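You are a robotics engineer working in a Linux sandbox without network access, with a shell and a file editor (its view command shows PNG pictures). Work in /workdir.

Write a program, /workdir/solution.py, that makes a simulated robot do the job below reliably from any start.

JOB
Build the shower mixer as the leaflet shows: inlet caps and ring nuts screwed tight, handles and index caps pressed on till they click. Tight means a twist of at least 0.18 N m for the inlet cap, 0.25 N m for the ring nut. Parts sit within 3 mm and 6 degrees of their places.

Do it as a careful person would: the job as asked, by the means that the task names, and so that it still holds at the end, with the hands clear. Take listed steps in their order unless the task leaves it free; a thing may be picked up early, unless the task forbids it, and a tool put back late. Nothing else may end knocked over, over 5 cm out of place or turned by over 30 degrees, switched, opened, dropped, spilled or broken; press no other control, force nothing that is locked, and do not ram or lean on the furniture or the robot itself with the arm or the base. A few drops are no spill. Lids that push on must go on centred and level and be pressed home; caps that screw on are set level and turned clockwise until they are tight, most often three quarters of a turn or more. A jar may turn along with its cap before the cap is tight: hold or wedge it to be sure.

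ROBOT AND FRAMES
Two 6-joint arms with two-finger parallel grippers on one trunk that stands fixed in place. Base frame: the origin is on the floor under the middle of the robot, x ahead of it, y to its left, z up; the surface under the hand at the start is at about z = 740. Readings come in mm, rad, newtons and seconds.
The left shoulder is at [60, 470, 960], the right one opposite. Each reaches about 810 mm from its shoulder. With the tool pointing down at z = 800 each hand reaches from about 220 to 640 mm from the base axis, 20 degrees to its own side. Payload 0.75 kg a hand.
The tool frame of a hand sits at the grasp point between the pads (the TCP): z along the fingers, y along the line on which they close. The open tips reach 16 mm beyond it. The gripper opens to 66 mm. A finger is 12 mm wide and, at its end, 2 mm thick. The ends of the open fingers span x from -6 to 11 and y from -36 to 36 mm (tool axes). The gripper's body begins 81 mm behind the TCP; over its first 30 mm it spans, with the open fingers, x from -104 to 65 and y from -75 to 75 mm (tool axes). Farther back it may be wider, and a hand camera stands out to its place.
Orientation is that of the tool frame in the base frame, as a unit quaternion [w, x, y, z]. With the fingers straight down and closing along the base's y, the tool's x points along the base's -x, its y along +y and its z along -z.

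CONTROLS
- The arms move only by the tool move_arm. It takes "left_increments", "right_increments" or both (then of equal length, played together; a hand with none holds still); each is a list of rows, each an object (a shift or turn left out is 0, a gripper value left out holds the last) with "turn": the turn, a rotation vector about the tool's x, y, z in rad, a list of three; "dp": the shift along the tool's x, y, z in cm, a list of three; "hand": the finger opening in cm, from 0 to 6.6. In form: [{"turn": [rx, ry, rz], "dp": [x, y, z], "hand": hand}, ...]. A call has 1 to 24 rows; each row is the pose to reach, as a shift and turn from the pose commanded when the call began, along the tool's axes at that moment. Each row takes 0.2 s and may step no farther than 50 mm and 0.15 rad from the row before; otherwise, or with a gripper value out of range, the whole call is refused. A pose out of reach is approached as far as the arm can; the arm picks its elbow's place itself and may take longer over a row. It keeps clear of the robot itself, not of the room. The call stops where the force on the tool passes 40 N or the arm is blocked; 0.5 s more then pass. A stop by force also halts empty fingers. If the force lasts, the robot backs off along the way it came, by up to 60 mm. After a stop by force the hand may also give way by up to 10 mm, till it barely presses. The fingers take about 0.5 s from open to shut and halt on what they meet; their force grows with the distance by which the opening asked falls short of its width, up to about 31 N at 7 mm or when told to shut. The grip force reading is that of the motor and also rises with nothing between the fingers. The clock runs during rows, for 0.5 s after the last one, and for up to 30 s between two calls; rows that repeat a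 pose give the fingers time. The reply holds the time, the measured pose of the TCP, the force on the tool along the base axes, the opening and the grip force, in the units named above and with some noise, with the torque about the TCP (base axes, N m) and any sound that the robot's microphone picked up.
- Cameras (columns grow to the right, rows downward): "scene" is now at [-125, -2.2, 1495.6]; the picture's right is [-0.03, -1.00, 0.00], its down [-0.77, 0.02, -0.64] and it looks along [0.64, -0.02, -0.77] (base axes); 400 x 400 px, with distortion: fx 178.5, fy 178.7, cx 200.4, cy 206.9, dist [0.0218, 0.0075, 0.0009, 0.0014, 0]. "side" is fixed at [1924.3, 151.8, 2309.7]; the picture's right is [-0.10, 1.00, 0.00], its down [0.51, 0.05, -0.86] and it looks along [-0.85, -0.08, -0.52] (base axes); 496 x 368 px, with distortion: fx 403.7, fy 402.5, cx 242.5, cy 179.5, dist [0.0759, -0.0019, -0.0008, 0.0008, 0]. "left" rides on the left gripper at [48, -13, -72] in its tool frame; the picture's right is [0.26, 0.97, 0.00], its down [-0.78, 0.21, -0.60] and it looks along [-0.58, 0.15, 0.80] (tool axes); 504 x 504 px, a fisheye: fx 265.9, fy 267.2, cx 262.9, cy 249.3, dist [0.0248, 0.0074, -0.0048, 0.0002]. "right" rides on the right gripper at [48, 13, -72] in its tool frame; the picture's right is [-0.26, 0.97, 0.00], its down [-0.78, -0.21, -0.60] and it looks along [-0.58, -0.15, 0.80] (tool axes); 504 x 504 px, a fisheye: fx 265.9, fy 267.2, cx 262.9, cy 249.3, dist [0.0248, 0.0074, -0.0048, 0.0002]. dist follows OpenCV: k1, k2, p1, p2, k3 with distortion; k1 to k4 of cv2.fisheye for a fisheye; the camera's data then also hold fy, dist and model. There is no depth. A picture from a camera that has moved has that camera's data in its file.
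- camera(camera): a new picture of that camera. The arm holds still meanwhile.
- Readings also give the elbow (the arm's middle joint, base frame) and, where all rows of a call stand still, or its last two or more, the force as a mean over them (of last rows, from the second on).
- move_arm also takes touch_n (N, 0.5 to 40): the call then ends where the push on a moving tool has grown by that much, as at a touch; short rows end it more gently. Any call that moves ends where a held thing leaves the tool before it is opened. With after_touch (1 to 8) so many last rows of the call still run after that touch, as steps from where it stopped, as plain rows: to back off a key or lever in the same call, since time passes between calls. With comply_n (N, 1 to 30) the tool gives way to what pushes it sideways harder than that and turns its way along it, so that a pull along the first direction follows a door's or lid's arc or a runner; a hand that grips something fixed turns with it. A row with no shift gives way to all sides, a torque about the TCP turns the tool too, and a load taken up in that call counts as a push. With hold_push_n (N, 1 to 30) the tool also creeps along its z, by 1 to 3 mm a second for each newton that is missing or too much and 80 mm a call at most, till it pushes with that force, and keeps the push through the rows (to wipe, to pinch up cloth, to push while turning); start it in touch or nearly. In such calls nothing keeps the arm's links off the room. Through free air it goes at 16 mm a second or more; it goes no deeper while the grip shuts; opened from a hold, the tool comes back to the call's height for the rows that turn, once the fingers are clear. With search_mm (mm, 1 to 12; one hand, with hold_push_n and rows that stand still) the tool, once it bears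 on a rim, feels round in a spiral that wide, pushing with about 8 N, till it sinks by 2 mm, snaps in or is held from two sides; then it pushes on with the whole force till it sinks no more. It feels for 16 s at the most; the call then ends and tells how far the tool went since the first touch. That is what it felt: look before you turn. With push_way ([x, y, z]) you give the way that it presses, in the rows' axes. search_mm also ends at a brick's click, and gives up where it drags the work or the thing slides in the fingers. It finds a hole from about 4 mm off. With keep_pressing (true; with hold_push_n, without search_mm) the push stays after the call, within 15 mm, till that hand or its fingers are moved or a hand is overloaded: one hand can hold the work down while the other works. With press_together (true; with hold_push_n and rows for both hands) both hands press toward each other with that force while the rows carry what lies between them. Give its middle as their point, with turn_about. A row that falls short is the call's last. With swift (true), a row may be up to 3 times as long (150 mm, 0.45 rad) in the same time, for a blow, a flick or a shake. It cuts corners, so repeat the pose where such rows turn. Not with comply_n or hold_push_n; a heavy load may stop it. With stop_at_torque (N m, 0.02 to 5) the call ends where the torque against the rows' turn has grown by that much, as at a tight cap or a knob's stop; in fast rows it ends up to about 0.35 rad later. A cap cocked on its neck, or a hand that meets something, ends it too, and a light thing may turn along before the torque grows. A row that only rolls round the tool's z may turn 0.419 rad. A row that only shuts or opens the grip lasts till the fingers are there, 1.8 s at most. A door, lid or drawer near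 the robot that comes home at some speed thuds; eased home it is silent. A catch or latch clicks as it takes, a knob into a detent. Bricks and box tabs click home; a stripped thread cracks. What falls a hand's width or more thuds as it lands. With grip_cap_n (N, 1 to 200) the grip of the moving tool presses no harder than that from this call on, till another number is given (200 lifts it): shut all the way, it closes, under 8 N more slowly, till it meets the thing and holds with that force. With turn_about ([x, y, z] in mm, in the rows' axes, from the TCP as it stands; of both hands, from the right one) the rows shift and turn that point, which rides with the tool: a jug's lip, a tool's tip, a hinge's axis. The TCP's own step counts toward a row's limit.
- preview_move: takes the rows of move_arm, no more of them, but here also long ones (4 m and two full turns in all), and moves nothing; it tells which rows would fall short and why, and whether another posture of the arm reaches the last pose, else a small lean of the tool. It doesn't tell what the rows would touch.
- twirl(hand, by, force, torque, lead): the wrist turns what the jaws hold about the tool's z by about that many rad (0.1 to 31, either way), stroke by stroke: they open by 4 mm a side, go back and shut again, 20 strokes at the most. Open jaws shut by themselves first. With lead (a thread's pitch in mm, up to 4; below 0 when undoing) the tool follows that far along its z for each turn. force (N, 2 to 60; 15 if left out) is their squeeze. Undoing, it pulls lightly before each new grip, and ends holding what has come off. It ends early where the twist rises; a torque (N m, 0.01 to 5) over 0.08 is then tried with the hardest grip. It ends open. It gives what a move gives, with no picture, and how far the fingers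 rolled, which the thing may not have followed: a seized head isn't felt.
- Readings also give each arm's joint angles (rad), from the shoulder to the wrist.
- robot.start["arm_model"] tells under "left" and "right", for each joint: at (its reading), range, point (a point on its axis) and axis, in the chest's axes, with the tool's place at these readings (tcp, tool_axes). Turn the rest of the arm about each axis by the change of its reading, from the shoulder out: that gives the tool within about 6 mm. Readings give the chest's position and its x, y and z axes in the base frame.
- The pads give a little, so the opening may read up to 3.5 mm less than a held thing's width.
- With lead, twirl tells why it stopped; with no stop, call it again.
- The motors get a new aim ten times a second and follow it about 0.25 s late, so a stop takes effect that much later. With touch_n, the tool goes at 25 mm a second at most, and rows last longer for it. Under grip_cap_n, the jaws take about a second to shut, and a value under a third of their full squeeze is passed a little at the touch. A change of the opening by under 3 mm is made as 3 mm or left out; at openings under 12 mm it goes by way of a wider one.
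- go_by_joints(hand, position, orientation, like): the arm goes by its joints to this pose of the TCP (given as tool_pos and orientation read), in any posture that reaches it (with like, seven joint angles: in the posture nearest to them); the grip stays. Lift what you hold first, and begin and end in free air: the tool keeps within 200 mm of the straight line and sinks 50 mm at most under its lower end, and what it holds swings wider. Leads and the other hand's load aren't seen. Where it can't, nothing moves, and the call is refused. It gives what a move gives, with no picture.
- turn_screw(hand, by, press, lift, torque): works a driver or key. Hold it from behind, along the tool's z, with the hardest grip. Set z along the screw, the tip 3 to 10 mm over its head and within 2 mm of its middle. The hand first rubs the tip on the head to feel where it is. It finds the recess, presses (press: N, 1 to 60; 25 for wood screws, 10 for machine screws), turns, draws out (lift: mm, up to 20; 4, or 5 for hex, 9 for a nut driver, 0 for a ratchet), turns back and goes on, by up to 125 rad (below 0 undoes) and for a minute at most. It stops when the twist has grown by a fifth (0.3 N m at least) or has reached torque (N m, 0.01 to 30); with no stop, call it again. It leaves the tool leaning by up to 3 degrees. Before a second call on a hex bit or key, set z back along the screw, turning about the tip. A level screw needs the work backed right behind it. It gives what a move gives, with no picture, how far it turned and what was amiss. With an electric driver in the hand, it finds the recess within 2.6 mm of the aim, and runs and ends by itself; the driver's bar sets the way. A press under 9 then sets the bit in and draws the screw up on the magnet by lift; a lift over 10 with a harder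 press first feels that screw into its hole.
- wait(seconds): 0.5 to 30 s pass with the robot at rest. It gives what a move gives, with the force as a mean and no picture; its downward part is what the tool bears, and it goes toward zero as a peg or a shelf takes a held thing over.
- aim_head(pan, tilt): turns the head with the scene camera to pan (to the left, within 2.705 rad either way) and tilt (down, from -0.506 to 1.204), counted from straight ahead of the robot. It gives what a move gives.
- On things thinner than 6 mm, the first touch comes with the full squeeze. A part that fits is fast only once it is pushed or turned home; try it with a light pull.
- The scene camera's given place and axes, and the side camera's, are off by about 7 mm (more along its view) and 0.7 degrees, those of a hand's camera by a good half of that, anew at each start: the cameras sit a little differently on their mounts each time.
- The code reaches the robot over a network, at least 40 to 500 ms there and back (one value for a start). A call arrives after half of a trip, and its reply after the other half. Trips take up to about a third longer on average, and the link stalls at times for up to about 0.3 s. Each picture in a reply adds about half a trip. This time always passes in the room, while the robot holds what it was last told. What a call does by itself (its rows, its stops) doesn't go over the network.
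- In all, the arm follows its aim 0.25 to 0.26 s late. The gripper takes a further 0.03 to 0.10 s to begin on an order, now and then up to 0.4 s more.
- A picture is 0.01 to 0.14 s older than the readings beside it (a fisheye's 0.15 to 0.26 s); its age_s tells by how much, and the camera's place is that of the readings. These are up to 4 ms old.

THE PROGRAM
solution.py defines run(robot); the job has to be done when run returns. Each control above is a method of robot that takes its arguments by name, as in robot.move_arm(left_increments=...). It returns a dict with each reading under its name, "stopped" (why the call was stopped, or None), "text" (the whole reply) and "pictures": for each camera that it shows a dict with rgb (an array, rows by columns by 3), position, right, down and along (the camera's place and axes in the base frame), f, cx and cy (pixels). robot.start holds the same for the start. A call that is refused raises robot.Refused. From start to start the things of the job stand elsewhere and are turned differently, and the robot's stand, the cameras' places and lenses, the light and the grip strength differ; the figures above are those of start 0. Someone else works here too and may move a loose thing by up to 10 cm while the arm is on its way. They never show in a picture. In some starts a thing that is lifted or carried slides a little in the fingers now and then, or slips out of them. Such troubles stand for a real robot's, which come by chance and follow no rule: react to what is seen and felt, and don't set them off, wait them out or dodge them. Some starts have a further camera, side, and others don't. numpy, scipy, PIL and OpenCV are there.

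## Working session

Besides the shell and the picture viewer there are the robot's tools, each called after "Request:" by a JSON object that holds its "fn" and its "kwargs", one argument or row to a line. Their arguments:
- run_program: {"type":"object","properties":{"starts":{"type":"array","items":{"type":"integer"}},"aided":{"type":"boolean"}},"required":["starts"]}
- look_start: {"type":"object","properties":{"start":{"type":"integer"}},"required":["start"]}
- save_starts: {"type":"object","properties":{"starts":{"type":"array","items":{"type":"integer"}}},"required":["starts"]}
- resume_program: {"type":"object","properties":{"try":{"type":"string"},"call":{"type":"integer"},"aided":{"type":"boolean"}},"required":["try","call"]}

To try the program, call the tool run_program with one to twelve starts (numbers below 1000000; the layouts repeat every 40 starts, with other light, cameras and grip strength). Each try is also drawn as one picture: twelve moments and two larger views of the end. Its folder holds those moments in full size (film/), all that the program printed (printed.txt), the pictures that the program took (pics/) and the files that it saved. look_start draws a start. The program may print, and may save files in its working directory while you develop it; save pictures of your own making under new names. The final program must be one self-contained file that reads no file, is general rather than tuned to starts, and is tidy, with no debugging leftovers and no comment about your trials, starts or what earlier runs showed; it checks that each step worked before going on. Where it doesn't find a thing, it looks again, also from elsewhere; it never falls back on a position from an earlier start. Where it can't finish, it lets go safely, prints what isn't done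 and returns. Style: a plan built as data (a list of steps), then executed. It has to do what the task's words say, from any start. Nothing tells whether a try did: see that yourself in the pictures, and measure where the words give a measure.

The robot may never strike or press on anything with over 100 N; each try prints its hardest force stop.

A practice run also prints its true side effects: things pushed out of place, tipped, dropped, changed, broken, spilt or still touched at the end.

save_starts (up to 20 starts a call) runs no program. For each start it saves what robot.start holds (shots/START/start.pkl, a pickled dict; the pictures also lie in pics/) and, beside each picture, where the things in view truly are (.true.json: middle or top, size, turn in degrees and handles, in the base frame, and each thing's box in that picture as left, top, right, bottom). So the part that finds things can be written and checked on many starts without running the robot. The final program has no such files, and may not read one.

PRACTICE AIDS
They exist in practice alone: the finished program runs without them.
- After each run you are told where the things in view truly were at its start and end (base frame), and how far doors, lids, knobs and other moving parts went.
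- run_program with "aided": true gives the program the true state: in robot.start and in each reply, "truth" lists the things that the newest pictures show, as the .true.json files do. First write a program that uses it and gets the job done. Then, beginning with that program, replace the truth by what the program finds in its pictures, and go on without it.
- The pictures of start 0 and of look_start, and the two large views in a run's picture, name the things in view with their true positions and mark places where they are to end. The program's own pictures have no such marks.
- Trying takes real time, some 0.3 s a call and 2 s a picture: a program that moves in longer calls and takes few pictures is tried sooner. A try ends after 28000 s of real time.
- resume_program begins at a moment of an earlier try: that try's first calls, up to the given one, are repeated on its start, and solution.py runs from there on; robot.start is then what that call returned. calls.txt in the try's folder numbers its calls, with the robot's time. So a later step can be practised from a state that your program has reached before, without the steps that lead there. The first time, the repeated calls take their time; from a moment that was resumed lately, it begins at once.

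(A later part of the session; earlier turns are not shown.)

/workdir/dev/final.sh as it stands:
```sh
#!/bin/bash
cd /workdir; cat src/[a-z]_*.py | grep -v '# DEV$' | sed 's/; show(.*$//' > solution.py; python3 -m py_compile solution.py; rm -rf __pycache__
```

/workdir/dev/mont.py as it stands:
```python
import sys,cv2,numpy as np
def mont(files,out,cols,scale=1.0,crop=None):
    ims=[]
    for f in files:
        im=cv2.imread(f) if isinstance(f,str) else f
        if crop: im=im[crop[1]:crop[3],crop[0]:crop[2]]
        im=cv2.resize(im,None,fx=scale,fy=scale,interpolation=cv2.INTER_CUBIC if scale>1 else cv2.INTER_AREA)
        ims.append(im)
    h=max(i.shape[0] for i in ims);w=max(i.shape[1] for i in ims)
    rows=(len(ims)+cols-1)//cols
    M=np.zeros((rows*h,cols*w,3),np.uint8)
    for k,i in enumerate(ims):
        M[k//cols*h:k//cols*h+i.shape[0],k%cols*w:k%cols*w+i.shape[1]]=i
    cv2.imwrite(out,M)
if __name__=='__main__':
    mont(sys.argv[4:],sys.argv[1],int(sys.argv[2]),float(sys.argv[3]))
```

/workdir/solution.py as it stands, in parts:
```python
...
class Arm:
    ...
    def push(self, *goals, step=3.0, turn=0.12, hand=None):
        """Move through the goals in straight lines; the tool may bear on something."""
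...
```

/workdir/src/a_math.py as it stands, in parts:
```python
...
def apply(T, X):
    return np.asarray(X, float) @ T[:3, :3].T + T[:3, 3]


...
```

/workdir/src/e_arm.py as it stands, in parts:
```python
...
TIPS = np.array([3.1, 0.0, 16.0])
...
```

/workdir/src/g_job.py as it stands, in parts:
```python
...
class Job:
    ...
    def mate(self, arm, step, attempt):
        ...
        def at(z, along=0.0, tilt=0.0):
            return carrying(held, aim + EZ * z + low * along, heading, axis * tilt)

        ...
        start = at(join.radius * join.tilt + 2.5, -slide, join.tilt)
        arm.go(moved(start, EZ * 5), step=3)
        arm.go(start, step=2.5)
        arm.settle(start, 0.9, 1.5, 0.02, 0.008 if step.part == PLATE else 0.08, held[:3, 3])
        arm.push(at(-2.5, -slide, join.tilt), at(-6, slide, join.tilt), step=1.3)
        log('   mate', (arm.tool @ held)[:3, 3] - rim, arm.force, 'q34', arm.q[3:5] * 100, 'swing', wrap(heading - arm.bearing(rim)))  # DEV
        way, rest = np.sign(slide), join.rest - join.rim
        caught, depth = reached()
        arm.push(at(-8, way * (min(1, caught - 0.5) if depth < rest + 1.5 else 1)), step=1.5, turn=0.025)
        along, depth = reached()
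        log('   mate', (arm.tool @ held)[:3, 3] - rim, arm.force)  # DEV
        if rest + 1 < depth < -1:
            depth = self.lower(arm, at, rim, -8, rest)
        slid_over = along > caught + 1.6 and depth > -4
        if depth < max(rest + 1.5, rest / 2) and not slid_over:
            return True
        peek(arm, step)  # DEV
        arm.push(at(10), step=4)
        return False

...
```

```bash
cd /workdir/dev && python3 t_mate.py 'inlet cap' 027 | cut -c1-170; grep -E 'MOVED|TROUBLE' ../runs/027_start90/log.txt ../runs/027_start58/log.txt | cut -c1-200; python3 - <<'E'
from common import *
import glob
np.set_printoptions(suppress=True, linewidth=250, precision=1)
for d in sorted(glob.glob('../runs/027_start*')):
    P=pickle.load(open(d+'/plays.pkl','rb'))
    for i,p in enumerate(P):
        if p['stopped'] and 'left the tool' in p['stopped']:
            print(d[8:],p['call'],p['tag'],p['stopped'][11:17],'from',apply(P[i-1]['tool'],TIPS),'at',apply(p['tool'],TIPS),'gap',P[i-1]['gap'],p['gap'],'dt %.1f'%(p['clock']-P[i-1]['clock']))
E
```

```text
027 130 137 miss [-0.8  0.4 -0.7] s1 [-1.3 -0.2 -3.3] F [-29.  -0.  11.] s2 [-2.3 -0.1 -3. ] F [-24.  -0.   9.] ('[ 0.7 -0.8]', '[37. 58.]', '0')
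027 130 165 miss [ 0.4 -0.7 -0.2] s1 [-0.5 -0.5 -3. ] F [-22.  -1.  11.] s2 [-1.3 -0.3 -3.2] F [-21.  -1.  12.] ('[ 0.1 -0.4]', '[37. 58.]', '0')
027 137 137 miss [-0.1 -0.2  0.7] s1 [-0.4 -0.3 -1.9] F [-22.  -2.  11.] s2 [ 2.1 -0.4 -2. ] F [-12.  -0.   7.] None
027 137 150 miss [0.4 0.1 0.2] s1 [ 0.2 -0.1 -2.2] F [-21.  -3.  11.] s2 [-0.7 -0.3 -2.6] F [-19.  -3.  10.] ('[ 0.  -0.4]', '[37. 58.]', '0')
027 137 177 miss [ 0.3 -0.3  0.5] s1 [-0.4  0.5 -3.6] F [-23.   2.   8.] s2 [-1.3  0.6 -3.6] F [-21.   2.   8.] ('[-0.   0.4]', '[37. 58.]', '0')
027 138 156 miss [ 0.6 -0.3  0. ] s1 [-1.2  0.2 -3. ] F [-26.  -2.  11.] s2 [-2.2  0.  -3.2] F [-21.  -0.  10.] ('[ 0.6 -0.1]', '[37. 58.]', '0')
027 138 183 miss [ 0.2 -0.5  1.4] s1 [ 0.2 -0.2 -3.1] F [-23.   1.   4.] s2 [-1.  -0.2 -3.5] F [-25.   1.   7.] ('[ 0.6 -0.7]', '[37. 58.]', '0')
027 170 136 miss [ 0.6 -0.5  0.3] s1 [-0.4  0.  -2.1] F [-22.   0.   6.] s2 [-1.5 -0.  -2. ] F [-22.   1.   6.] ('[ 0.2 -0.1]', '[37. 58.]', '0')
027 170 173 miss [-0.1 -0.4 -0.6] s1 [ 0.2 -0.  -3. ] F [-21.  -0.  12.] s2 [-1.3  0.  -3. ] F [-16.  -1.  14.] ('[ 0.8 -0.1]', '[37. 58.]', '0')
027 177 131 miss [-0.5 -0.2 -0.8] s1 [-0.2  0.  -3.6] F [-21.  -1.   9.] s2 [-1.3 -0.1 -3.8] F [-19.  -2.   9.] ('[-0.  -0.9]', '[37. 58.]', '0')
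027 177 156 miss [ 0.3 -0.5  0.9] s1 [-0.   0.1 -3.6] F [-25.   2.   9.] s2 [-1.2  0.1 -3.9] F [-22.   1.   8.] ('[-0.4 -0.5]', '[37. 58.]', '0')
027 178 132 miss [ 0.1 -0.2  1. ] s1 [-1.1  0.3 -2.7] F [-24.  -2.  12.] s2 [-2.   0.1 -3. ] F [-25.  -2.  12.] ('[ 0.6 -0.1]', '[37. 58.]', '0')
027 178 164 miss [-1.   0.4 -0.9] s1 [-0.3  0.1 -3.3] F [-28.   1.   9.] s2 [-1.2  0.2 -3.4] F [-26.   1.  10.] ('[-0.6  0.1]', '[37. 58.]', '0')
027 50 133 miss [ 0.2  0.4 -0.4] s1 [-1.1 -0.2 -3. ] F [-26.   0.   9.] s2 [-1.9 -0.  -2.9] F [-22.   1.   8.] ('[0.8 0.4]', '[37. 58.]', '0')
027 50 160 miss [ 0.7 -0.   1.4] s1 [-0.1 -0.5 -2.7] F [-22.  -0.  11.] s2 [-1.  -0.5 -2.8] F [-20.  -1.  12.] ('[0.5 0.3]', '[37. 58.]', '0')
027 57 137 miss [-0.1 -0.5  0.2] s1 [ 1.3  0.2 -2.8] F [-19.  -2.   9.] s2 [ 2.7  0.5 -2.2] F [-12.  -1.   6.] ('[-3.4  2.2]', '[33. 63.]', '13')
027 57 174 miss [0.5 0.3 0.1] s1 [ 2.   1.  -1.9] F [-22.  -1.  10.] s2 [ 0.2  0.7 -2.5] F [-21.  -2.  12.] ('[ 0.3 -0.4]', '[37. 58.]', '0')
027 57 201 miss [-0.2  0.   0.1] s1 [-0.4  0.  -3.5] F [-24.   1.   8.] s2 [-1.3 -0.2 -3.6] F [-24.   1.   9.] ('[-0.3  0.4]', '[37. 58.]', '0')
027 58 154 miss [ 0.2  0.8 -0.6] s1 [-1.2  0.2 -3.5] F [-24.  -2.  10.] s2 [-2.4 -0.  -3.5] F [-20.  -1.   9.] ('[0.1 0.5]', '[37. 58.]', '0')
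027 58 198 miss [0.  0.1 1.4] s1 [-0.2  0.5 -3.5] F [-26.   2.   8.] s2 [-1.2  0.3 -3.3] F [-24.   2.   6.] ('[ 0.8 -0.2]', '[37. 58.]', '0')
027 90 133 miss [-0.6  0.3 -0.3] s1 [-0.4 -0.3 -3.5] F [-27.   2.  10.] s2 [-1.  -0.3 -3.8] F [-23.   1.   8.] ('[-0.6 -0.1]', '[37. 58.]', '0')
027 97 138 miss [ 0.5  0.2 -1. ] s1 [-0.6 -0.  -2.5] F [-23.  -2.  10.] s2 [-1.6  0.2 -2.7] F [-22.  -1.   9.] ('[-0.2 -0. ]', '[37. 58.]', '0')
027 97 164 miss [ 0.1 -0.3  0.4] s1 [-0.4  0.1 -3.6] F [-23.   3.   8.] s2 [-1.8  0.2 -4.1] F [-22.   3.   9.] ('[0.3 0.5]', '[37. 58.]', '0')
027 98 142 miss [-0.1  0.7  0.8] s1 [-1.3  0.2 -2.3] F [-28.  -2.  14.] s2 [-2.3 -0.1 -2.5] F [-21.  -2.  10.] ('[-0.4 -0.4]', '[37. 58.]', '0')
027 98 169 miss [ 0.3 -0.8  1.1] s1 [ 2.3 -0.2 -3. ] F [-25.   2.   8.] s2 [ 1.2 -0.1 -3.3] F [-17.   0.   8.] ('[ 0.7 -0.5]', '[37. 58.]', '0')
../runs/027_start90/log.txt:21 MOVED mixer body [431.0, 62.0, 769.0] [740.0, 798.0] tilt 0 from [565.  70. 769.]
../runs/027_start90/log.txt:22 MOVED mixer body [296.0, 8.0, 769.0] [740.0, 798.0] tilt 0 from [565.  70. 769.]
../runs/027_start90/log.txt:149 MOVED inlet cap [453.0, 302.0, 758.0] [742.0, 774.0] tilt 90 from [456. 311. 754.]
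../runs/027_start90/log.txt:149 TROUBLE the left arm was stopped: stopped in row 8 (left hand): the held thing left the tool; the commanded pose is now the measured one TRUE off [ -0.6 -94.1] z [37. 5
../runs/027_start90/log.txt:164 TROUBLE no inlet cap is to be seen TRUE off [ -0.6 -94.1] z [37. 58.] tilt 0 yaw -119.0 body [296.   8.] 13
../runs/027_start90/log.txt:183 TROUBLE no inlet cap is to be seen TRUE off [ -0.6 -94.1] z [37. 58.] tilt 0 yaw -119.0 body [296.   8.] 13
../runs/027_start90/log.txt:202 TROUBLE no inlet cap is to be seen TRUE off [ -0.6 -94.1] z [37. 58.] tilt 0 yaw -119.0 body [296.   8.] 13
../runs/027_start90/log.txt:221 TROUBLE no inlet cap is to be seen TRUE off [ -0.6 -94.1] z [37. 58.] tilt 0 yaw -119.0 body [296.   8.] 13
../runs/027_start90/log.txt:240 TROUBLE no inlet cap is to be seen TRUE off [ -0.6 -94.1] z [37. 58.] tilt 0 yaw -119.0 body [296.   8.] 13
../runs/027_start58/log.txt:28 MOVED mixer body [421.0, -30.0, 769.0] [740.0, 798.0] tilt 0 from [555. -29. 769.]
../runs/027_start58/log.txt:29 MOVED mixer body [313.0, -4.0, 769.0] [740.0, 798.0] tilt 0 from [555. -29. 769.]
../runs/027_start58/log.txt:63 MOVED mesh strainer [504.0, 274.0, 755.0] [744.0, 766.0] tilt 0 from [456. 318. 755.]
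../runs/027_start58/log.txt:64 MOVED mesh strainer [514.0, 265.0, 755.0] [744.0, 766.0] tilt 0 from [456. 318. 755.]
../runs/027_start58/log.txt:65 MOVED mesh strainer [522.0, 257.0, 755.0] [744.0, 766.0] tilt 0 from [456. 318. 755.]
../runs/027_start58/log.txt:171 MOVED inlet cap [459.0, 212.0, 754.0] [744.0, 765.0] tilt 0 from [456. 208. 754.]
../runs/027_start58/log.txt:171 TROUBLE the left arm was stopped: stopped in row 5 (left hand): the held thing left the tool; the commanded pose is now the measured one TRUE off [  0.1 -93.5] z [37. 5
027_start58 171 inlet cap row 5  from [455.2 213.  752.6] at [453.9 212.9 836.6] gap 26.6 0.0 dt 2.3
027_start90 149 inlet cap row 8  from [463.  312.6 750.8] at [463.6 312.1 879.8] gap 26.8 0.0 dt 2.6
```

```bash
cd /workdir && python3 - <<'E'
s=open('src/g_job.py').read()
old="""        arm.push(at(-8, way * (min(1, caught - 0.5) if depth < rest + 1.5 else 1)), step=1.5, turn=0.025)
"""
new="""        righted = at(-8, way * min(1, caught - 0.5), join.tilt / 2) if depth < rest + 1.5 else at(-8, way)
        arm.push(righted, step=1.5, turn=0.025)
"""
assert old in s
s=s.replace(old,new)
s=s.replace("""        is down already is pushed aside no further, or it would tip. Tells whether it went on.\"\"\"""","""        is down already is only half righted, or it would tip the other way. Tells whether it went on.\"\"\"""")
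s=s.replace("slid_over = along > caught + 1.6 and depth > -4","slid_over = along > caught + 1.2 and depth > -3 and slide < 0")
open('src/g_job.py','w').write(s)
E
dev/final.sh && python3 dev/lint.py && cp solution.py dev/final_028.py && cp -r src dev/src_028 && wc solution.py
```

```text
unused in draw_near {'attempt', 'step'}
 1842 11425 86783 solution.py
```

Request:
{"fn": "run_program", "kwargs": {
  "starts": [217,218,210,211,232,233,234,235,236,237,238,239]
}}

```text
start 217: the program ran to its end; ended at 1499 s after 910 calls; force stops 0; side effects: none; picture: runs/028_start217/film.png
truly, at the start (base frame, mm): mixer body middle [534.0, -2.0, 769.0], turned 145.0 degrees; mesh strainer middle [462.0, 427.0, 755.0], turned -94.0 degrees; red cartridge middle [502.0, 358.0, 774.0], turned 139.0 degrees; chrome sleeve middle [557.0, -194.0, 762.0], turned -92.0 degrees; mesh strainer middle [458.0, 373.0, 755.0], turned -94.0 degrees; blue cartridge middle [553.0, 341.0, 774.0], turned -18.0 degrees; chrome sleeve middle [552.0, -358.0, 762.0], turned -92.0 degrees; cover plate middle [637.0, -279.0, 749.0], turned -92.0 degrees; inlet cap middle [454.0, 318.0, 754.0], turned -94.0 degrees; ring nut middle [619.0, 376.0, 752.0], turned -94.0 degrees; red handle middle [478.0, -234.0, 759.0], turned -92.0 degrees; red index cap middle [452.0, -175.0, 749.0], turned -92.0 degrees; inlet cap middle [449.0, 256.0, 754.0], turned -94.0 degrees; ring nut middle [612.0, 286.0, 752.0], turned -94.0 degrees; blue handle middle [476.0, -314.0, 759.0], turned -92.0 degrees; blue index cap middle [446.0, -371.0, 749.0], turned -92.0 degrees
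truly, at the end (base frame, mm): mixer body middle [303.0, 26.0, 769.0], turned 152.0 degrees; red cartridge middle [340.0, 6.0, 800.0], turned 94.0 degrees; chrome sleeve middle [267.0, 46.0, 794.0], turned -53.0 degrees; blue cartridge middle [266.0, 45.0, 800.0], turned -69.0 degrees; chrome sleeve middle [340.0, 7.0, 794.0], turned -43.0 degrees; cover plate middle [304.0, 26.0, 797.0], turned -28.0 degrees; inlet cap middle [281.0, -16.0, 783.0], turned -173.0 degrees; ring nut middle [266.0, 45.0, 795.0], turned 175.0 degrees; red handle middle [340.0, 6.0, 829.0], turned -61.0 degrees; red index cap middle [340.0, 6.0, 845.0], turned -69.0 degrees; inlet cap middle [325.0, 67.0, 783.0], turned -140.0 degrees; ring nut middle [340.0, 6.0, 795.0], turned -176.0 degrees; blue handle middle [266.0, 45.0, 829.0], turned -44.0 degrees; blue index cap middle [266.0, 45.0, 845.0], turned -37.0 degrees; cartridge tray middle [541.0, 336.0, 746.0], turned -94.0 degrees; trim tray middle [550.0, -276.0, 746.0], turned -92.0 degrees
The mixer is built.

start 218: the program ran to its end; ended at 1563 s after 912 calls; force stops 0; side effects: none; picture: runs/028_start218/film.png
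truly, at the start (base frame, mm): mixer body middle [555.0, -29.0, 769.0], turned 156.0 degrees; red cartridge middle [558.0, 215.0, 774.0], turned -86.0 degrees; chrome sleeve middle [529.0, -302.0, 762.0], turned -88.0 degrees; mesh strainer middle [456.0, 263.0, 755.0], turned -90.0 degrees; blue cartridge middle [501.0, 204.0, 774.0], turned 16.0 degrees; chrome sleeve middle [534.0, -466.0, 762.0], turned -88.0 degrees; cover plate middle [615.0, -381.0, 749.0], turned -88.0 degrees; inlet cap middle [456.0, 208.0, 754.0], turned -90.0 degrees; ring nut middle [616.0, 279.0, 752.0], turned -90.0 degrees; red handle middle [454.0, -346.0, 759.0], turned -88.0 degrees; red index cap middle [424.0, -289.0, 749.0], turned -88.0 degrees; inlet cap middle [457.0, 146.0, 754.0], turned -90.0 degrees; ring nut middle [616.0, 189.0, 752.0], turned -90.0 degrees; blue handle middle [456.0, -426.0, 759.0], turned -88.0 degrees; blue index cap middle [430.0, -485.0, 749.0], turned -88.0 degrees; trim tray middle [527.0, -384.0, 746.0], turned -88.0 degrees
truly, at the end (base frame, mm): mixer body middle [316.0, 6.0, 769.0], turned 166.0 degrees; red cartridge middle [357.0, -4.0, 800.0], turned -117.0 degrees; chrome sleeve middle [357.0, -4.0, 794.0], turned -50.0 degrees; blue cartridge middle [275.0, 16.0, 800.0], turned -14.0 degrees; chrome sleeve middle [275.0, 15.0, 794.0], turned -24.0 degrees; cover plate middle [317.0, 6.0, 797.0], turned 167.0 degrees; inlet cap middle [327.0, 52.0, 783.0], turned -139.0 degrees; ring nut middle [275.0, 16.0, 795.0], turned -176.0 degrees; red handle middle [357.0, -4.0, 829.0], turned -48.0 degrees; red index cap middle [357.0, -4.0, 845.0], turned -58.0 degrees; inlet cap middle [305.0, -40.0, 783.0], turned -166.0 degrees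; ring nut middle [357.0, -4.0, 795.0], turned -156.0 degrees; blue handle middle [275.0, 16.0, 829.0], turned -29.0 degrees; blue index cap middle [275.0, 16.0, 845.0], turned -19.0 degrees; trim tray middle [527.0, -384.0, 746.0], turned -88.0 degrees; cartridge tray middle [541.0, 234.0, 746.0], turned -90.0 degrees
The mixer is built.

start 210: the program ran to its end; ended at 1450 s after 931 calls; force stops 0; side effects: none; picture: runs/028_start210/film.png
truly, at the start (base frame, mm): mixer body middle [565.0, 70.0, 769.0], turned 10.0 degrees; mesh strainer middle [464.0, 421.0, 755.0], turned -94.0 degrees; red cartridge middle [513.0, 358.0, 774.0], turned 79.0 degrees; chrome sleeve middle [536.0, -190.0, 762.0], turned -90.0 degrees; mesh strainer middle [460.0, 366.0, 755.0], turned -94.0 degrees; blue cartridge middle [554.0, 281.0, 774.0], turned -109.0 degrees; chrome sleeve middle [537.0, -354.0, 762.0], turned -90.0 degrees; cover plate middle [619.0, -272.0, 749.0], turned -90.0 degrees; inlet cap middle [456.0, 311.0, 754.0], turned -94.0 degrees; ring nut middle [621.0, 370.0, 752.0], turned -94.0 degrees; red handle middle [459.0, -233.0, 759.0], turned -90.0 degrees; red index cap middle [431.0, -175.0, 749.0], turned -90.0 degrees; inlet cap middle [452.0, 249.0, 754.0], turned -94.0 degrees; ring nut middle [614.0, 280.0, 752.0], turned -94.0 degrees; blue handle middle [460.0, -313.0, 759.0], turned -90.0 degrees; blue index cap middle [432.0, -371.0, 749.0], turned -90.0 degrees
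truly, at the end (base frame, mm): mixer body middle [295.0, 12.0, 769.0], turned 14.0 degrees; red cartridge middle [254.0, 2.0, 800.0], turned 32.0 degrees; chrome sleeve middle [336.0, 22.0, 794.0], turned -62.0 degrees; blue cartridge middle [337.0, 21.0, 800.0], turned -144.0 degrees; chrome sleeve middle [254.0, 3.0, 794.0], turned -35.0 degrees; cover plate middle [296.0, 13.0, 797.0], turned -167.0 degrees; inlet cap middle [284.0, 58.0, 783.0], turned 146.0 degrees; ring nut middle [255.0, 2.0, 795.0], turned 177.0 degrees; red handle middle [254.0, 2.0, 829.0], turned -53.0 degrees; red index cap middle [254.0, 2.0, 845.0], turned -104.0 degrees; inlet cap middle [307.0, -34.0, 783.0], turned -158.0 degrees; ring nut middle [336.0, 22.0, 795.0], turned -168.0 degrees; blue handle middle [337.0, 21.0, 829.0], turned -50.0 degrees; blue index cap middle [337.0, 21.0, 845.0], turned -43.0 degrees; trim tray middle [531.0, -272.0, 746.0], turned -90.0 degrees; cartridge tray middle [543.0, 330.0, 746.0], turned -94.0 degrees
inlet cap: the left arm was stopped: stopped in row 6 (left hand): the held thing left the tool; the commanded pose is now the measured one
red index cap: the red index cap is no longer where it was
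The mixer is built.

start 211: the program ran to its end; ended at 462 s after 284 calls; force stops 1, the hardest at 40 N; side effects: none; picture: runs/028_start211/film.png
truly, at the start (base frame, mm): mixer body middle [549.0, 86.0, 769.0], turned 50.0 degrees; red cartridge middle [575.0, 398.0, 774.0], turned -38.0 degrees; chrome sleeve middle [577.0, -124.0, 762.0], turned -82.0 degrees; blue cartridge middle [563.0, 321.0, 774.0], turned -112.0 degrees; chrome sleeve middle [600.0, -287.0, 762.0], turned -82.0 degrees; cover plate middle [671.0, -194.0, 749.0], turned -82.0 degrees; inlet cap middle [515.0, 355.0, 754.0], turned -90.0 degrees; ring nut middle [675.0, 425.0, 752.0], turned -90.0 degrees; red handle middle [507.0, -177.0, 759.0], turned -82.0 degrees; red index cap middle [471.0, -123.0, 749.0], turned -82.0 degrees; inlet cap middle [515.0, 293.0, 754.0], turned -90.0 degrees; ring nut middle [675.0, 335.0, 752.0], turned -90.0 degrees; blue handle middle [518.0, -256.0, 759.0], turned -82.0 degrees; blue index cap middle [499.0, -317.0, 749.0], turned -82.0 degrees; trim tray middle [584.0, -206.0, 746.0], turned -82.0 degrees
truly, at the end (base frame, mm): mixer body middle [268.0, -48.0, 769.0], turned 47.0 degrees; red cartridge middle [575.0, 398.0, 774.0], turned -38.0 degrees; chrome sleeve middle [577.0, -124.0, 762.0], turned -82.0 degrees; mesh strainer middle [233.0, -16.0, 779.0], turned -137.0 degrees; blue cartridge middle [563.0, 321.0, 774.0], turned -112.0 degrees; chrome sleeve middle [600.0, -287.0, 762.0], turned -82.0 degrees; cover plate middle [671.0, -194.0, 749.0], turned -82.0 degrees; inlet cap middle [273.0, -70.0, 784.0], turned -168.0 degrees; ring nut middle [675.0, 425.0, 752.0], turned -90.0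 degrees; red handle middle [507.0, -177.0, 759.0], turned -82.0 degrees; red index cap middle [471.0, -123.0, 749.0], turned -82.0 degrees; inlet cap middle [302.0, -80.0, 787.0], turned 55.0 degrees; ring nut middle [675.0, 335.0, 752.0], turned -90.0 degrees; blue handle middle [518.0, -256.0, 759.0], turned -82.0 degrees; blue index cap middle [499.0, -317.0, 749.0], turned -82.0 degrees; cartridge tray middle [600.0, 380.0, 746.0], turned -90.0 degrees
inlet cap: the inlet cap sits too high
inlet cap: the fingers do not get down beside the inlet cap
inlet cap: the left arm was stopped: stopped in row 2 (left hand): the force on the tool passed its limit at 40 N (the readings are from after the stop); the commanded pose is now the measured one
inlet cap: the fingers do not hold the inlet cap
inlet cap: the fingers do not hold the inlet cap
inlet cap: the inlet cap cannot be reached from straight above
Not done: inlet cap, inlet cap, red cartridge, blue cartridge, ring nut, ring nut, chrome sleeve, chrome sleeve, cover plate, red handle, blue handle, red index cap, blue index cap

start 232: the program ran to its end; ended at 1469 s after 941 calls; force stops 0; side effects: none; picture: runs/028_start232/film.png
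truly, at the start (base frame, mm): mixer body middle [576.0, 49.0, 769.0], turned -14.0 degrees; mesh strainer middle [459.0, 449.0, 755.0], turned -90.0 degrees; red cartridge middle [566.0, 375.0, 774.0], turned 127.0 degrees; chrome sleeve middle [557.0, -187.0, 762.0], turned -91.0 degrees; mesh strainer middle [459.0, 394.0, 755.0], turned -90.0 degrees; blue cartridge middle [521.0, 366.0, 774.0], turned -147.0 degrees; chrome sleeve middle [554.0, -351.0, 762.0], turned -91.0 degrees; cover plate middle [639.0, -271.0, 749.0], turned -91.0 degrees; inlet cap middle [459.0, 339.0, 754.0], turned -90.0 degrees; ring nut middle [619.0, 410.0, 752.0], turned -90.0 degrees; red handle middle [480.0, -228.0, 759.0], turned -91.0 degrees; red index cap middle [453.0, -169.0, 749.0], turned -91.0 degrees; inlet cap middle [460.0, 277.0, 754.0], turned -90.0 degrees; ring nut middle [620.0, 320.0, 752.0], turned -90.0 degrees; blue handle middle [478.0, -308.0, 759.0], turned -91.0 degrees; blue index cap middle [449.0, -365.0, 749.0], turned -91.0 degrees
truly, at the end (base frame, mm): mixer body middle [292.0, 8.0, 769.0], turned -5.0 degrees; red cartridge middle [250.0, 12.0, 800.0], turned 71.0 degrees; chrome sleeve middle [334.0, 4.0, 794.0], turned -61.0 degrees; blue cartridge middle [334.0, 4.0, 800.0], turned 166.0 degrees; chrome sleeve middle [250.0, 13.0, 794.0], turned -36.0 degrees; cover plate middle [292.0, 8.0, 797.0], turned 174.0 degrees; inlet cap middle [288.0, -39.0, 783.0], turned 176.0 degrees; ring nut middle [334.0, 4.0, 795.0], turned -135.0 degrees; red handle middle [250.0, 12.0, 829.0], turned -52.0 degrees; red index cap middle [250.0, 12.0, 846.0], turned -59.0 degrees; inlet cap middle [297.0, 55.0, 783.0], turned -154.0 degrees;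 ring nut middle [250.0, 12.0, 795.0], turned -117.0 degrees; blue handle middle [334.0, 4.0, 829.0], turned -52.0 degrees; blue index cap middle [334.0, 4.0, 845.0], turned -45.0 degrees; cartridge tray middle [544.0, 365.0, 746.0], turned -90.0 degrees; trim tray middle [551.0, -269.0, 746.0], turned -91.0 degrees
ring nut: the left arm was stopped: stopped in row 5 (left hand): the held thing left the tool; the commanded pose is now the measured one
ring nut: the ring nut is no longer where it was
The mixer is built.

start 233: the program ran to its end; ended at 1632 s after 921 calls; force stops 0; side effects: none; picture: runs/028_start233/film.png
truly, at the start (base frame, mm): mixer body middle [544.0, 19.0, 769.0], turned 60.0 degrees; mesh strainer middle [465.0, 415.0, 755.0], turned -90.0 degrees; red cartridge middle [548.0, 352.0, 774.0], turned 136.0 degrees; chrome sleeve middle [525.0, -171.0, 762.0], turned -88.0 degrees; mesh strainer middle [465.0, 360.0, 755.0], turned -90.0 degrees; blue cartridge middle [564.0, 275.0, 774.0], turned 25.0 degrees; chrome sleeve middle [530.0, -335.0, 762.0], turned -88.0 degrees; cover plate middle [610.0, -250.0, 749.0], turned -88.0 degrees; inlet cap middle [465.0, 305.0, 754.0], turned -90.0 degrees; ring nut middle [625.0, 375.0, 752.0], turned -90.0 degrees; red handle middle [449.0, -216.0, 759.0], turned -88.0 degrees; red index cap middle [419.0, -159.0, 749.0], turned -88.0 degrees; inlet cap middle [465.0, 243.0, 754.0], turned -90.0 degrees; ring nut middle [625.0, 285.0, 752.0], turned -90.0 degrees; blue handle middle [452.0, -296.0, 759.0], turned -88.0 degrees; blue index cap middle [426.0, -354.0, 749.0], turned -88.0 degrees
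truly, at the end (base frame, mm): mixer body middle [296.0, 16.0, 769.0], turned 66.0 degrees; red cartridge middle [279.0, -23.0, 800.0], turned 82.0 degrees; chrome sleeve middle [279.0, -23.0, 794.0], turned -57.0 degrees; blue cartridge middle [312.0, 54.0, 800.0], turned -14.0 degrees; chrome sleeve middle [312.0, 55.0, 794.0], turned -35.0 degrees; cover plate middle [295.0, 17.0, 797.0], turned -113.0 degrees; inlet cap middle [253.0, 35.0, 783.0], turned -157.0 degrees; ring nut middle [279.0, -23.0, 795.0], turned -176.0 degrees; red handle middle [279.0, -23.0, 829.0], turned -58.0 degrees; red index cap middle [279.0, -23.0, 846.0], turned -65.0 degrees; inlet cap middle [339.0, -3.0, 783.0], turned -153.0 degrees; ring nut middle [313.0, 54.0, 795.0], turned -152.0 degrees; blue handle middle [312.0, 54.0, 829.0], turned -48.0 degrees; blue index cap middle [312.0, 54.0, 845.0], turned -42.0 degrees; trim tray middle [523.0, -253.0, 746.0], turned -88.0 degrees; cartridge tray middle [550.0, 330.0, 746.0], turned -90.0 degrees
The mixer is built.

start 234: the program ran to its end; ended at 1592 s after 902 calls; force stops 0; side effects: none; picture: runs/028_start234/film.png
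truly, at the start (base frame, mm): mixer body middle [458.0, 60.0, 769.0], turned -85.0 degrees; mesh strainer middle [458.0, 398.0, 755.0], turned -91.0 degrees; red cartridge middle [560.0, 326.0, 774.0], turned 4.0 degrees; chrome sleeve middle [557.0, -171.0, 762.0], turned -90.0 degrees; mesh strainer middle [457.0, 343.0, 755.0], turned -91.0 degrees; blue cartridge middle [519.0, 317.0, 774.0], turned 166.0 degrees; chrome sleeve middle [558.0, -335.0, 762.0], turned -90.0 degrees; cover plate middle [640.0, -252.0, 749.0], turned -90.0 degrees; inlet cap middle [455.0, 288.0, 754.0], turned -91.0 degrees; ring nut middle [617.0, 354.0, 752.0], turned -91.0 degrees; red handle middle [480.0, -213.0, 759.0], turned -90.0 degrees; red index cap middle [452.0, -155.0, 749.0], turned -90.0 degrees; inlet cap middle [454.0, 226.0, 754.0], turned -91.0 degrees; ring nut middle [615.0, 264.0, 752.0], turned -91.0 degrees; blue handle middle [480.0, -293.0, 759.0], turned -90.0 degrees; blue index cap middle [453.0, -351.0, 749.0], turned -90.0 degrees
truly, at the end (base frame, mm): mixer body middle [309.0, 23.0, 769.0], turned -11.0 degrees; red cartridge middle [268.0, 31.0, 800.0], turned -44.0 degrees; chrome sleeve middle [350.0, 15.0, 794.0], turned -62.0 degrees; blue cartridge middle [351.0, 15.0, 800.0], turned 131.0 degrees; chrome sleeve middle [268.0, 32.0, 794.0], turned -37.0 degrees; cover plate middle [309.0, 24.0, 797.0], turned 169.0 degrees; inlet cap middle [318.0, 70.0, 783.0], turned -154.0 degrees; ring nut middle [350.0, 16.0, 795.0], turned -171.0 degrees; red handle middle [268.0, 31.0, 829.0], turned -53.0 degrees; red index cap middle [267.0, 31.0, 846.0], turned -62.0 degrees; inlet cap middle [300.0, -23.0, 783.0], turned -153.0 degrees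; ring nut middle [268.0, 31.0, 795.0], turned -154.0 degrees; blue handle middle [351.0, 15.0, 829.0], turned -53.0 degrees; blue index cap middle [351.0, 15.0, 845.0], turned -45.0 degrees; cartridge tray middle [541.0, 311.0, 746.0], turned -91.0 degrees; trim tray middle [552.0, -253.0, 746.0], turned -90.0 degrees
The mixer is built.

start 235: the program ran to its end; ended at 1408 s after 895 calls; force stops 0; side effects: none; picture: runs/028_start235/film.png
truly, at the start (base frame, mm): mixer body middle [547.0, 2.0, 769.0], turned 77.0 degrees; mesh strainer middle [460.0, 402.0, 755.0], turned -90.0 degrees; red cartridge middle [501.0, 368.0, 774.0], turned -12.0 degrees; chrome sleeve middle [540.0, -185.0, 762.0], turned -86.0 degrees; mesh strainer middle [460.0, 347.0, 755.0], turned -90.0 degrees; blue cartridge middle [507.0, 280.0, 774.0], turned 175.0 degrees; chrome sleeve middle [552.0, -349.0, 762.0], turned -86.0 degrees; cover plate middle [629.0, -261.0, 749.0], turned -86.0 degrees; inlet cap middle [459.0, 292.0, 754.0], turned -90.0 degrees; ring nut middle [620.0, 361.0, 752.0], turned -90.0 degrees; red handle middle [467.0, -233.0, 759.0], turned -86.0 degrees; red index cap middle [434.0, -177.0, 749.0], turned -86.0 degrees; inlet cap middle [459.0, 230.0, 754.0], turned -90.0 degrees; ring nut middle [619.0, 271.0, 752.0], turned -90.0 degrees; blue handle middle [473.0, -313.0, 759.0], turned -86.0 degrees; blue index cap middle [449.0, -372.0, 749.0], turned -86.0 degrees
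truly, at the end (base frame, mm): mixer body middle [322.0, 22.0, 769.0], turned 115.0 degrees; red cartridge middle [340.0, -16.0, 800.0], turned -61.0 degrees; chrome sleeve middle [340.0, -16.0, 794.0], turned -58.0 degrees; blue cartridge middle [304.0, 59.0, 800.0], turned 137.0 degrees; chrome sleeve middle [304.0, 60.0, 794.0], turned -34.0 degrees; cover plate middle [322.0, 22.0, 797.0], turned -64.0 degrees; inlet cap middle [279.0, 1.0, 783.0], turned -164.0 degrees; ring nut middle [304.0, 60.0, 795.0], turned -174.0 degrees; red handle middle [340.0, -16.0, 829.0], turned -58.0 degrees; red index cap middle [340.0, -16.0, 845.0], turned -66.0 degrees; inlet cap middle [364.0, 42.0, 783.0], turned -149.0 degrees; ring nut middle [340.0, -16.0, 795.0], turned -166.0 degrees; blue handle middle [304.0, 59.0, 829.0], turned -41.0 degrees; blue index cap middle [304.0, 59.0, 845.0], turned -36.0 degrees; cartridge tray middle [545.0, 316.0, 746.0], turned -90.0 degrees; trim tray middle [541.0, -267.0, 746.0], turned -86.0 degrees
The mixer is built.

start 236: the program ran to its end; ended at 1573 s after 998 calls; force stops 0; side effects: none; picture: runs/028_start236/film.png
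truly, at the start (base frame, mm): mixer body middle [508.0, 91.0, 769.0], turned 138.0 degrees; red cartridge middle [531.0, 434.0, 774.0], turned -70.0 degrees; chrome sleeve middle [535.0, -154.0, 762.0], turned -94.0 degrees; blue cartridge middle [535.0, 361.0, 774.0], turned 83.0 degrees; chrome sleeve middle [523.0, -318.0, 762.0], turned -94.0 degrees; cover plate middle [612.0, -242.0, 749.0], turned -94.0 degrees; inlet cap middle [465.0, 355.0, 754.0], turned -90.0 degrees; ring nut middle [625.0, 425.0, 752.0], turned -90.0 degrees; red handle middle [455.0, -190.0, 759.0], turned -94.0 degrees; red index cap middle [431.0, -130.0, 749.0], turned -94.0 degrees; inlet cap middle [465.0, 293.0, 754.0], turned -90.0 degrees; ring nut middle [625.0, 335.0, 752.0], turned -90.0 degrees; blue handle middle [449.0, -270.0, 759.0], turned -94.0 degrees; blue index cap middle [417.0, -326.0, 749.0], turned -94.0 degrees; trim tray middle [524.0, -235.0, 746.0], turned -94.0 degrees
truly, at the end (base frame, mm): mixer body middle [302.0, 7.0, 769.0], turned -165.0 degrees; red cartridge middle [342.0, 18.0, 800.0], turned -121.0 degrees; chrome sleeve middle [262.0, -4.0, 794.0], turned -63.0 degrees; blue cartridge middle [262.0, -5.0, 800.0], turned 29.0 degrees; chrome sleeve middle [343.0, 19.0, 794.0], turned -53.0 degrees; cover plate middle [303.0, 8.0, 797.0], turned 15.0 degrees; inlet cap middle [290.0, 52.0, 783.0], turned -176.0 degrees; ring nut middle [343.0, 18.0, 795.0], turned 152.0 degrees; red handle middle [342.0, 18.0, 829.0], turned -69.0 degrees; red index cap middle [342.0, 18.0, 845.0], turned -80.0 degrees; inlet cap middle [315.0, -39.0, 783.0], turned -156.0 degrees; ring nut middle [262.0, -5.0, 795.0], turned -177.0 degrees; blue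 handle middle [262.0, -5.0, 829.0], turned -55.0 degrees; blue index cap middle [262.0, -5.0, 845.0], turned -49.0 degrees; trim tray middle [524.0, -235.0, 746.0], turned -94.0 degrees; cartridge tray middle [550.0, 380.0, 746.0], turned -90.0 degrees
cover plate: the right arm was stopped: stopped in row 13 (right hand): the held thing left the tool; the commanded pose is now the measured one
The mixer is built.

start 237: the program ran to its end; ended at 1576 s after 874 calls; force stops 0; side effects: none; picture: runs/028_start237/film.png
truly, at the start (base frame, mm): mixer body middle [462.0, 77.0, 769.0], turned -7.0 degrees; mesh strainer middle [464.0, 402.0, 755.0], turned -89.0 degrees; red cartridge middle [538.0, 326.0, 774.0], turned -59.0 degrees; chrome sleeve middle [535.0, -194.0, 762.0], turned -94.0 degrees; mesh strainer middle [465.0, 347.0, 755.0], turned -89.0 degrees; blue cartridge middle [563.0, 374.0, 774.0], turned -169.0 degrees; chrome sleeve middle [525.0, -358.0, 762.0], turned -94.0 degrees; cover plate middle [613.0, -282.0, 749.0], turned -94.0 degrees; inlet cap middle [466.0, 292.0, 754.0], turned -89.0 degrees; ring nut middle [625.0, 364.0, 752.0], turned -89.0 degrees; red handle middle [456.0, -231.0, 759.0], turned -94.0 degrees; red index cap middle [432.0, -172.0, 749.0], turned -94.0 degrees; inlet cap middle [467.0, 230.0, 754.0], turned -89.0 degrees; ring nut middle [626.0, 274.0, 752.0], turned -89.0 degrees; blue handle middle [451.0, -311.0, 759.0], turned -94.0 degrees; blue index cap middle [419.0, -367.0, 749.0], turned -94.0 degrees
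truly, at the end (base frame, mm): mixer body middle [296.0, 18.0, 769.0], turned 2.0 degrees; red cartridge middle [254.0, 17.0, 800.0], turned -105.0 degrees; chrome sleeve middle [254.0, 17.0, 794.0], turned -55.0 degrees; blue cartridge middle [338.0, 19.0, 800.0], turned 142.0 degrees; chrome sleeve middle [338.0, 19.0, 794.0], turned -48.0 degrees; cover plate middle [296.0, 17.0, 797.0], turned -178.0 degrees; inlet cap middle [298.0, -29.0, 783.0], turned -159.0 degrees; ring nut middle [254.0, 17.0, 795.0], turned -179.0 degrees; red handle middle [254.0, 17.0, 829.0], turned -57.0 degrees; red index cap middle [254.0, 17.0, 845.0], turned -64.0 degrees; inlet cap middle [294.0, 65.0, 783.0], turned -155.0 degrees; ring nut middle [338.0, 20.0, 795.0], turned -165.0 degrees; blue handle middle [338.0, 19.0, 829.0], turned -55.0 degrees; blue index cap middle [338.0, 19.0, 845.0], turned -49.0 degrees; trim tray middle [525.0, -276.0, 746.0], turned -94.0 degrees; cartridge tray middle [551.0, 318.0, 746.0], turned -89.0 degrees
The mixer is built.

start 238: the program ran to its end; ended at 1474 s after 891 calls; force stops 0; side effects: none; picture: runs/028_start238/film.png
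truly, at the start (base frame, mm): mixer body middle [571.0, 9.0, 769.0], turned 7.0 degrees; mesh strainer middle [460.0, 417.0, 755.0], turned -92.0 degrees; red cartridge middle [548.0, 352.0, 774.0], turned 142.0 degrees; chrome sleeve middle [541.0, -186.0, 762.0], turned -87.0 degrees; mesh strainer middle [458.0, 362.0, 755.0], turned -92.0 degrees; blue cartridge middle [532.0, 303.0, 774.0], turned -83.0 degrees; chrome sleeve middle [551.0, -350.0, 762.0], turned -87.0 degrees; cover plate middle [629.0, -263.0, 749.0], turned -87.0 degrees; inlet cap middle [456.0, 307.0, 754.0], turned -92.0 degrees; ring nut middle [618.0, 371.0, 752.0], turned -92.0 degrees; red handle middle [467.0, -233.0, 759.0], turned -87.0 degrees; red index cap middle [436.0, -176.0, 749.0], turned -87.0 degrees; inlet cap middle [453.0, 245.0, 754.0], turned -92.0 degrees; ring nut middle [615.0, 281.0, 752.0], turned -92.0 degrees; blue handle middle [472.0, -312.0, 759.0], turned -87.0 degrees; blue index cap middle [448.0, -372.0, 749.0], turned -87.0 degrees
truly, at the end (base frame, mm): mixer body middle [296.0, 10.0, 769.0], turned 1.0 degrees; red cartridge middle [254.0, 9.0, 800.0], turned 89.0 degrees; chrome sleeve middle [254.0, 10.0, 794.0], turned -50.0 degrees; blue cartridge middle [338.0, 11.0, 800.0], turned -123.0 degrees; chrome sleeve middle [338.0, 11.0, 794.0], turned -38.0 degrees; cover plate middle [296.0, 11.0, 797.0], turned -179.0 degrees; inlet cap middle [295.0, 57.0, 783.0], turned -175.0 degrees; ring nut middle [338.0, 11.0, 795.0], turned -171.0 degrees; red handle middle [254.0, 9.0, 829.0], turned -49.0 degrees; red index cap middle [254.0, 9.0, 845.0], turned -56.0 degrees; inlet cap middle [297.0, -37.0, 783.0], turned -160.0 degrees;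 ring nut middle [254.0, 10.0, 795.0], turned -172.0 degrees; blue handle middle [338.0, 11.0, 829.0], turned -47.0 degrees; blue index cap middle [338.0, 11.0, 845.0], turned -40.0 degrees; trim tray middle [541.0, -268.0, 746.0], turned -87.0 degrees; cartridge tray middle [541.0, 329.0, 746.0], turned -92.0 degrees
The mixer is built.

start 239: the program ran to its end; ended at 1597 s after 977 calls; force stops 0; side effects: none; picture: runs/028_start239/film.png
truly, at the start (base frame, mm): mixer body middle [513.0, 85.0, 769.0], turned -138.0 degrees; mesh strainer middle [510.0, 464.0, 755.0], turned -97.0 degrees; red cartridge middle [558.0, 402.0, 774.0], turned 156.0 degrees; chrome sleeve middle [581.0, -142.0, 762.0], turned -91.0 degrees; mesh strainer middle [503.0, 409.0, 755.0], turned -97.0 degrees; blue cartridge middle [609.0, 367.0, 774.0], turned 156.0 degrees; chrome sleeve middle [576.0, -306.0, 762.0], turned -91.0 degrees; cover plate middle [661.0, -226.0, 749.0], turned -91.0 degrees; inlet cap middle [497.0, 355.0, 754.0], turned -97.0 degrees; ring nut middle [664.0, 405.0, 752.0], turned -97.0 degrees; red handle middle [503.0, -182.0, 759.0], turned -91.0 degrees; red index cap middle [476.0, -123.0, 749.0], turned -91.0 degrees; inlet cap middle [489.0, 293.0, 754.0], turned -97.0 degrees; ring nut middle [653.0, 316.0, 752.0], turned -97.0 degrees; blue handle middle [501.0, -262.0, 759.0], turned -91.0 degrees; blue index cap middle [471.0, -319.0, 749.0], turned -91.0 degrees
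truly, at the end (base frame, mm): mixer body middle [299.0, 6.0, 769.0], turned -144.0 degrees; mesh strainer middle [272.0, 44.0, 779.0], turned -165.0 degrees; red cartridge middle [333.0, 30.0, 800.0], turned 105.0 degrees; chrome sleeve middle [265.0, -18.0, 794.0], turned -55.0 degrees; blue cartridge middle [265.0, -19.0, 800.0], turned 99.0 degrees; chrome sleeve middle [333.0, 30.0, 794.0], turned -47.0 degrees; cover plate middle [299.0, 6.0, 797.0], turned -145.0 degrees; inlet cap middle [326.0, -32.0, 783.0], turned 173.0 degrees; ring nut middle [265.0, -18.0, 795.0], turned 166.0 degrees; red handle middle [333.0, 30.0, 829.0], turned -63.0 degrees; red index cap middle [333.0, 30.0, 845.0], turned -70.0 degrees; inlet cap middle [271.0, 44.0, 783.0], turned -175.0 degrees; ring nut middle [333.0, 30.0, 795.0], turned -171.0 degrees; blue handle middle [265.0, -19.0, 829.0], turned -52.0 degrees; blue index cap middle [265.0, -19.0, 845.0], turned -46.0 degrees; trim tray middle [572.0, -228.0, 746.0], turned -92.0 degrees
inlet cap: the inlet cap sits too high
inlet cap: the left arm was stopped: stopped in row 6 (left hand): the held thing left the tool; the commanded pose is now the measured one
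The mixer is built.
```

```bash
cd /workdir; ls; ls dev src; wc -l src/*.py solution.py; cmp solution.py dev/final_028.py && echo same
```

```text
dev
pics
runs
shots
solution.py
src
start0
dev:
ba.py
ba0.py
bodyfits.pkl
bodym.py
build.sh
calib.pkl
caps.py
common.py
d1.py
d1r.py
d2.py
d2r.py
d3.py
dA.pkl
dAr.pkl
dB.pkl
dBr.pkl
e1.py
f0.py
f1.py
f2.py
f3.py
f4.py
f5.py
final.sh
final_022.py
final_028.py
fr.py
fr2.py
geo.py
harness.py
harness_old.py
held.pkl
id1.py
k1.py
k2.py
k3.py
k4.py
k5.py
lib0.py
lint.py
m.png
m2.png
mock.py
mont.py
mounts.pkl
o1.py
o2.py
p1.py
partm.py
plot.py
q1.py
q2.py
q3.py
q4.py
q5.py
r1.py
r2.py
r3.py
r50.py
s1.py
slides.py
src_018
src_020
src_023
src_028
st.py
summ.py
t1.py
t2.py
t3.py
t4.py
t5.py
t6.py
t_cap.py
t_cap2.py
t_drag.py
t_held.py
t_held2.py
t_lean.py
t_mate.py
t_mate2.py
t_off.py
t_off2.py
t_over.py
t_pl.py
t_plate.py
v0.py
v1.py
v2.py
v3.py
v4.py
x1.py
x2.py
x3.py
x4.py
x5.py
x6.py
x7.py
x8.py
xlib.py

src:
a_math.py
b_shape.py
c_view.py
d_models.py
e_arm.py
f_search.py
g_job.py
   136 src/a_math.py
   138 src/b_shape.py
   167 src/c_view.py
   154 src/d_models.py
   401 src/e_arm.py
   242 src/f_search.py
   632 src/g_job.py
  1842 solution.py
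  3712 total
same
```

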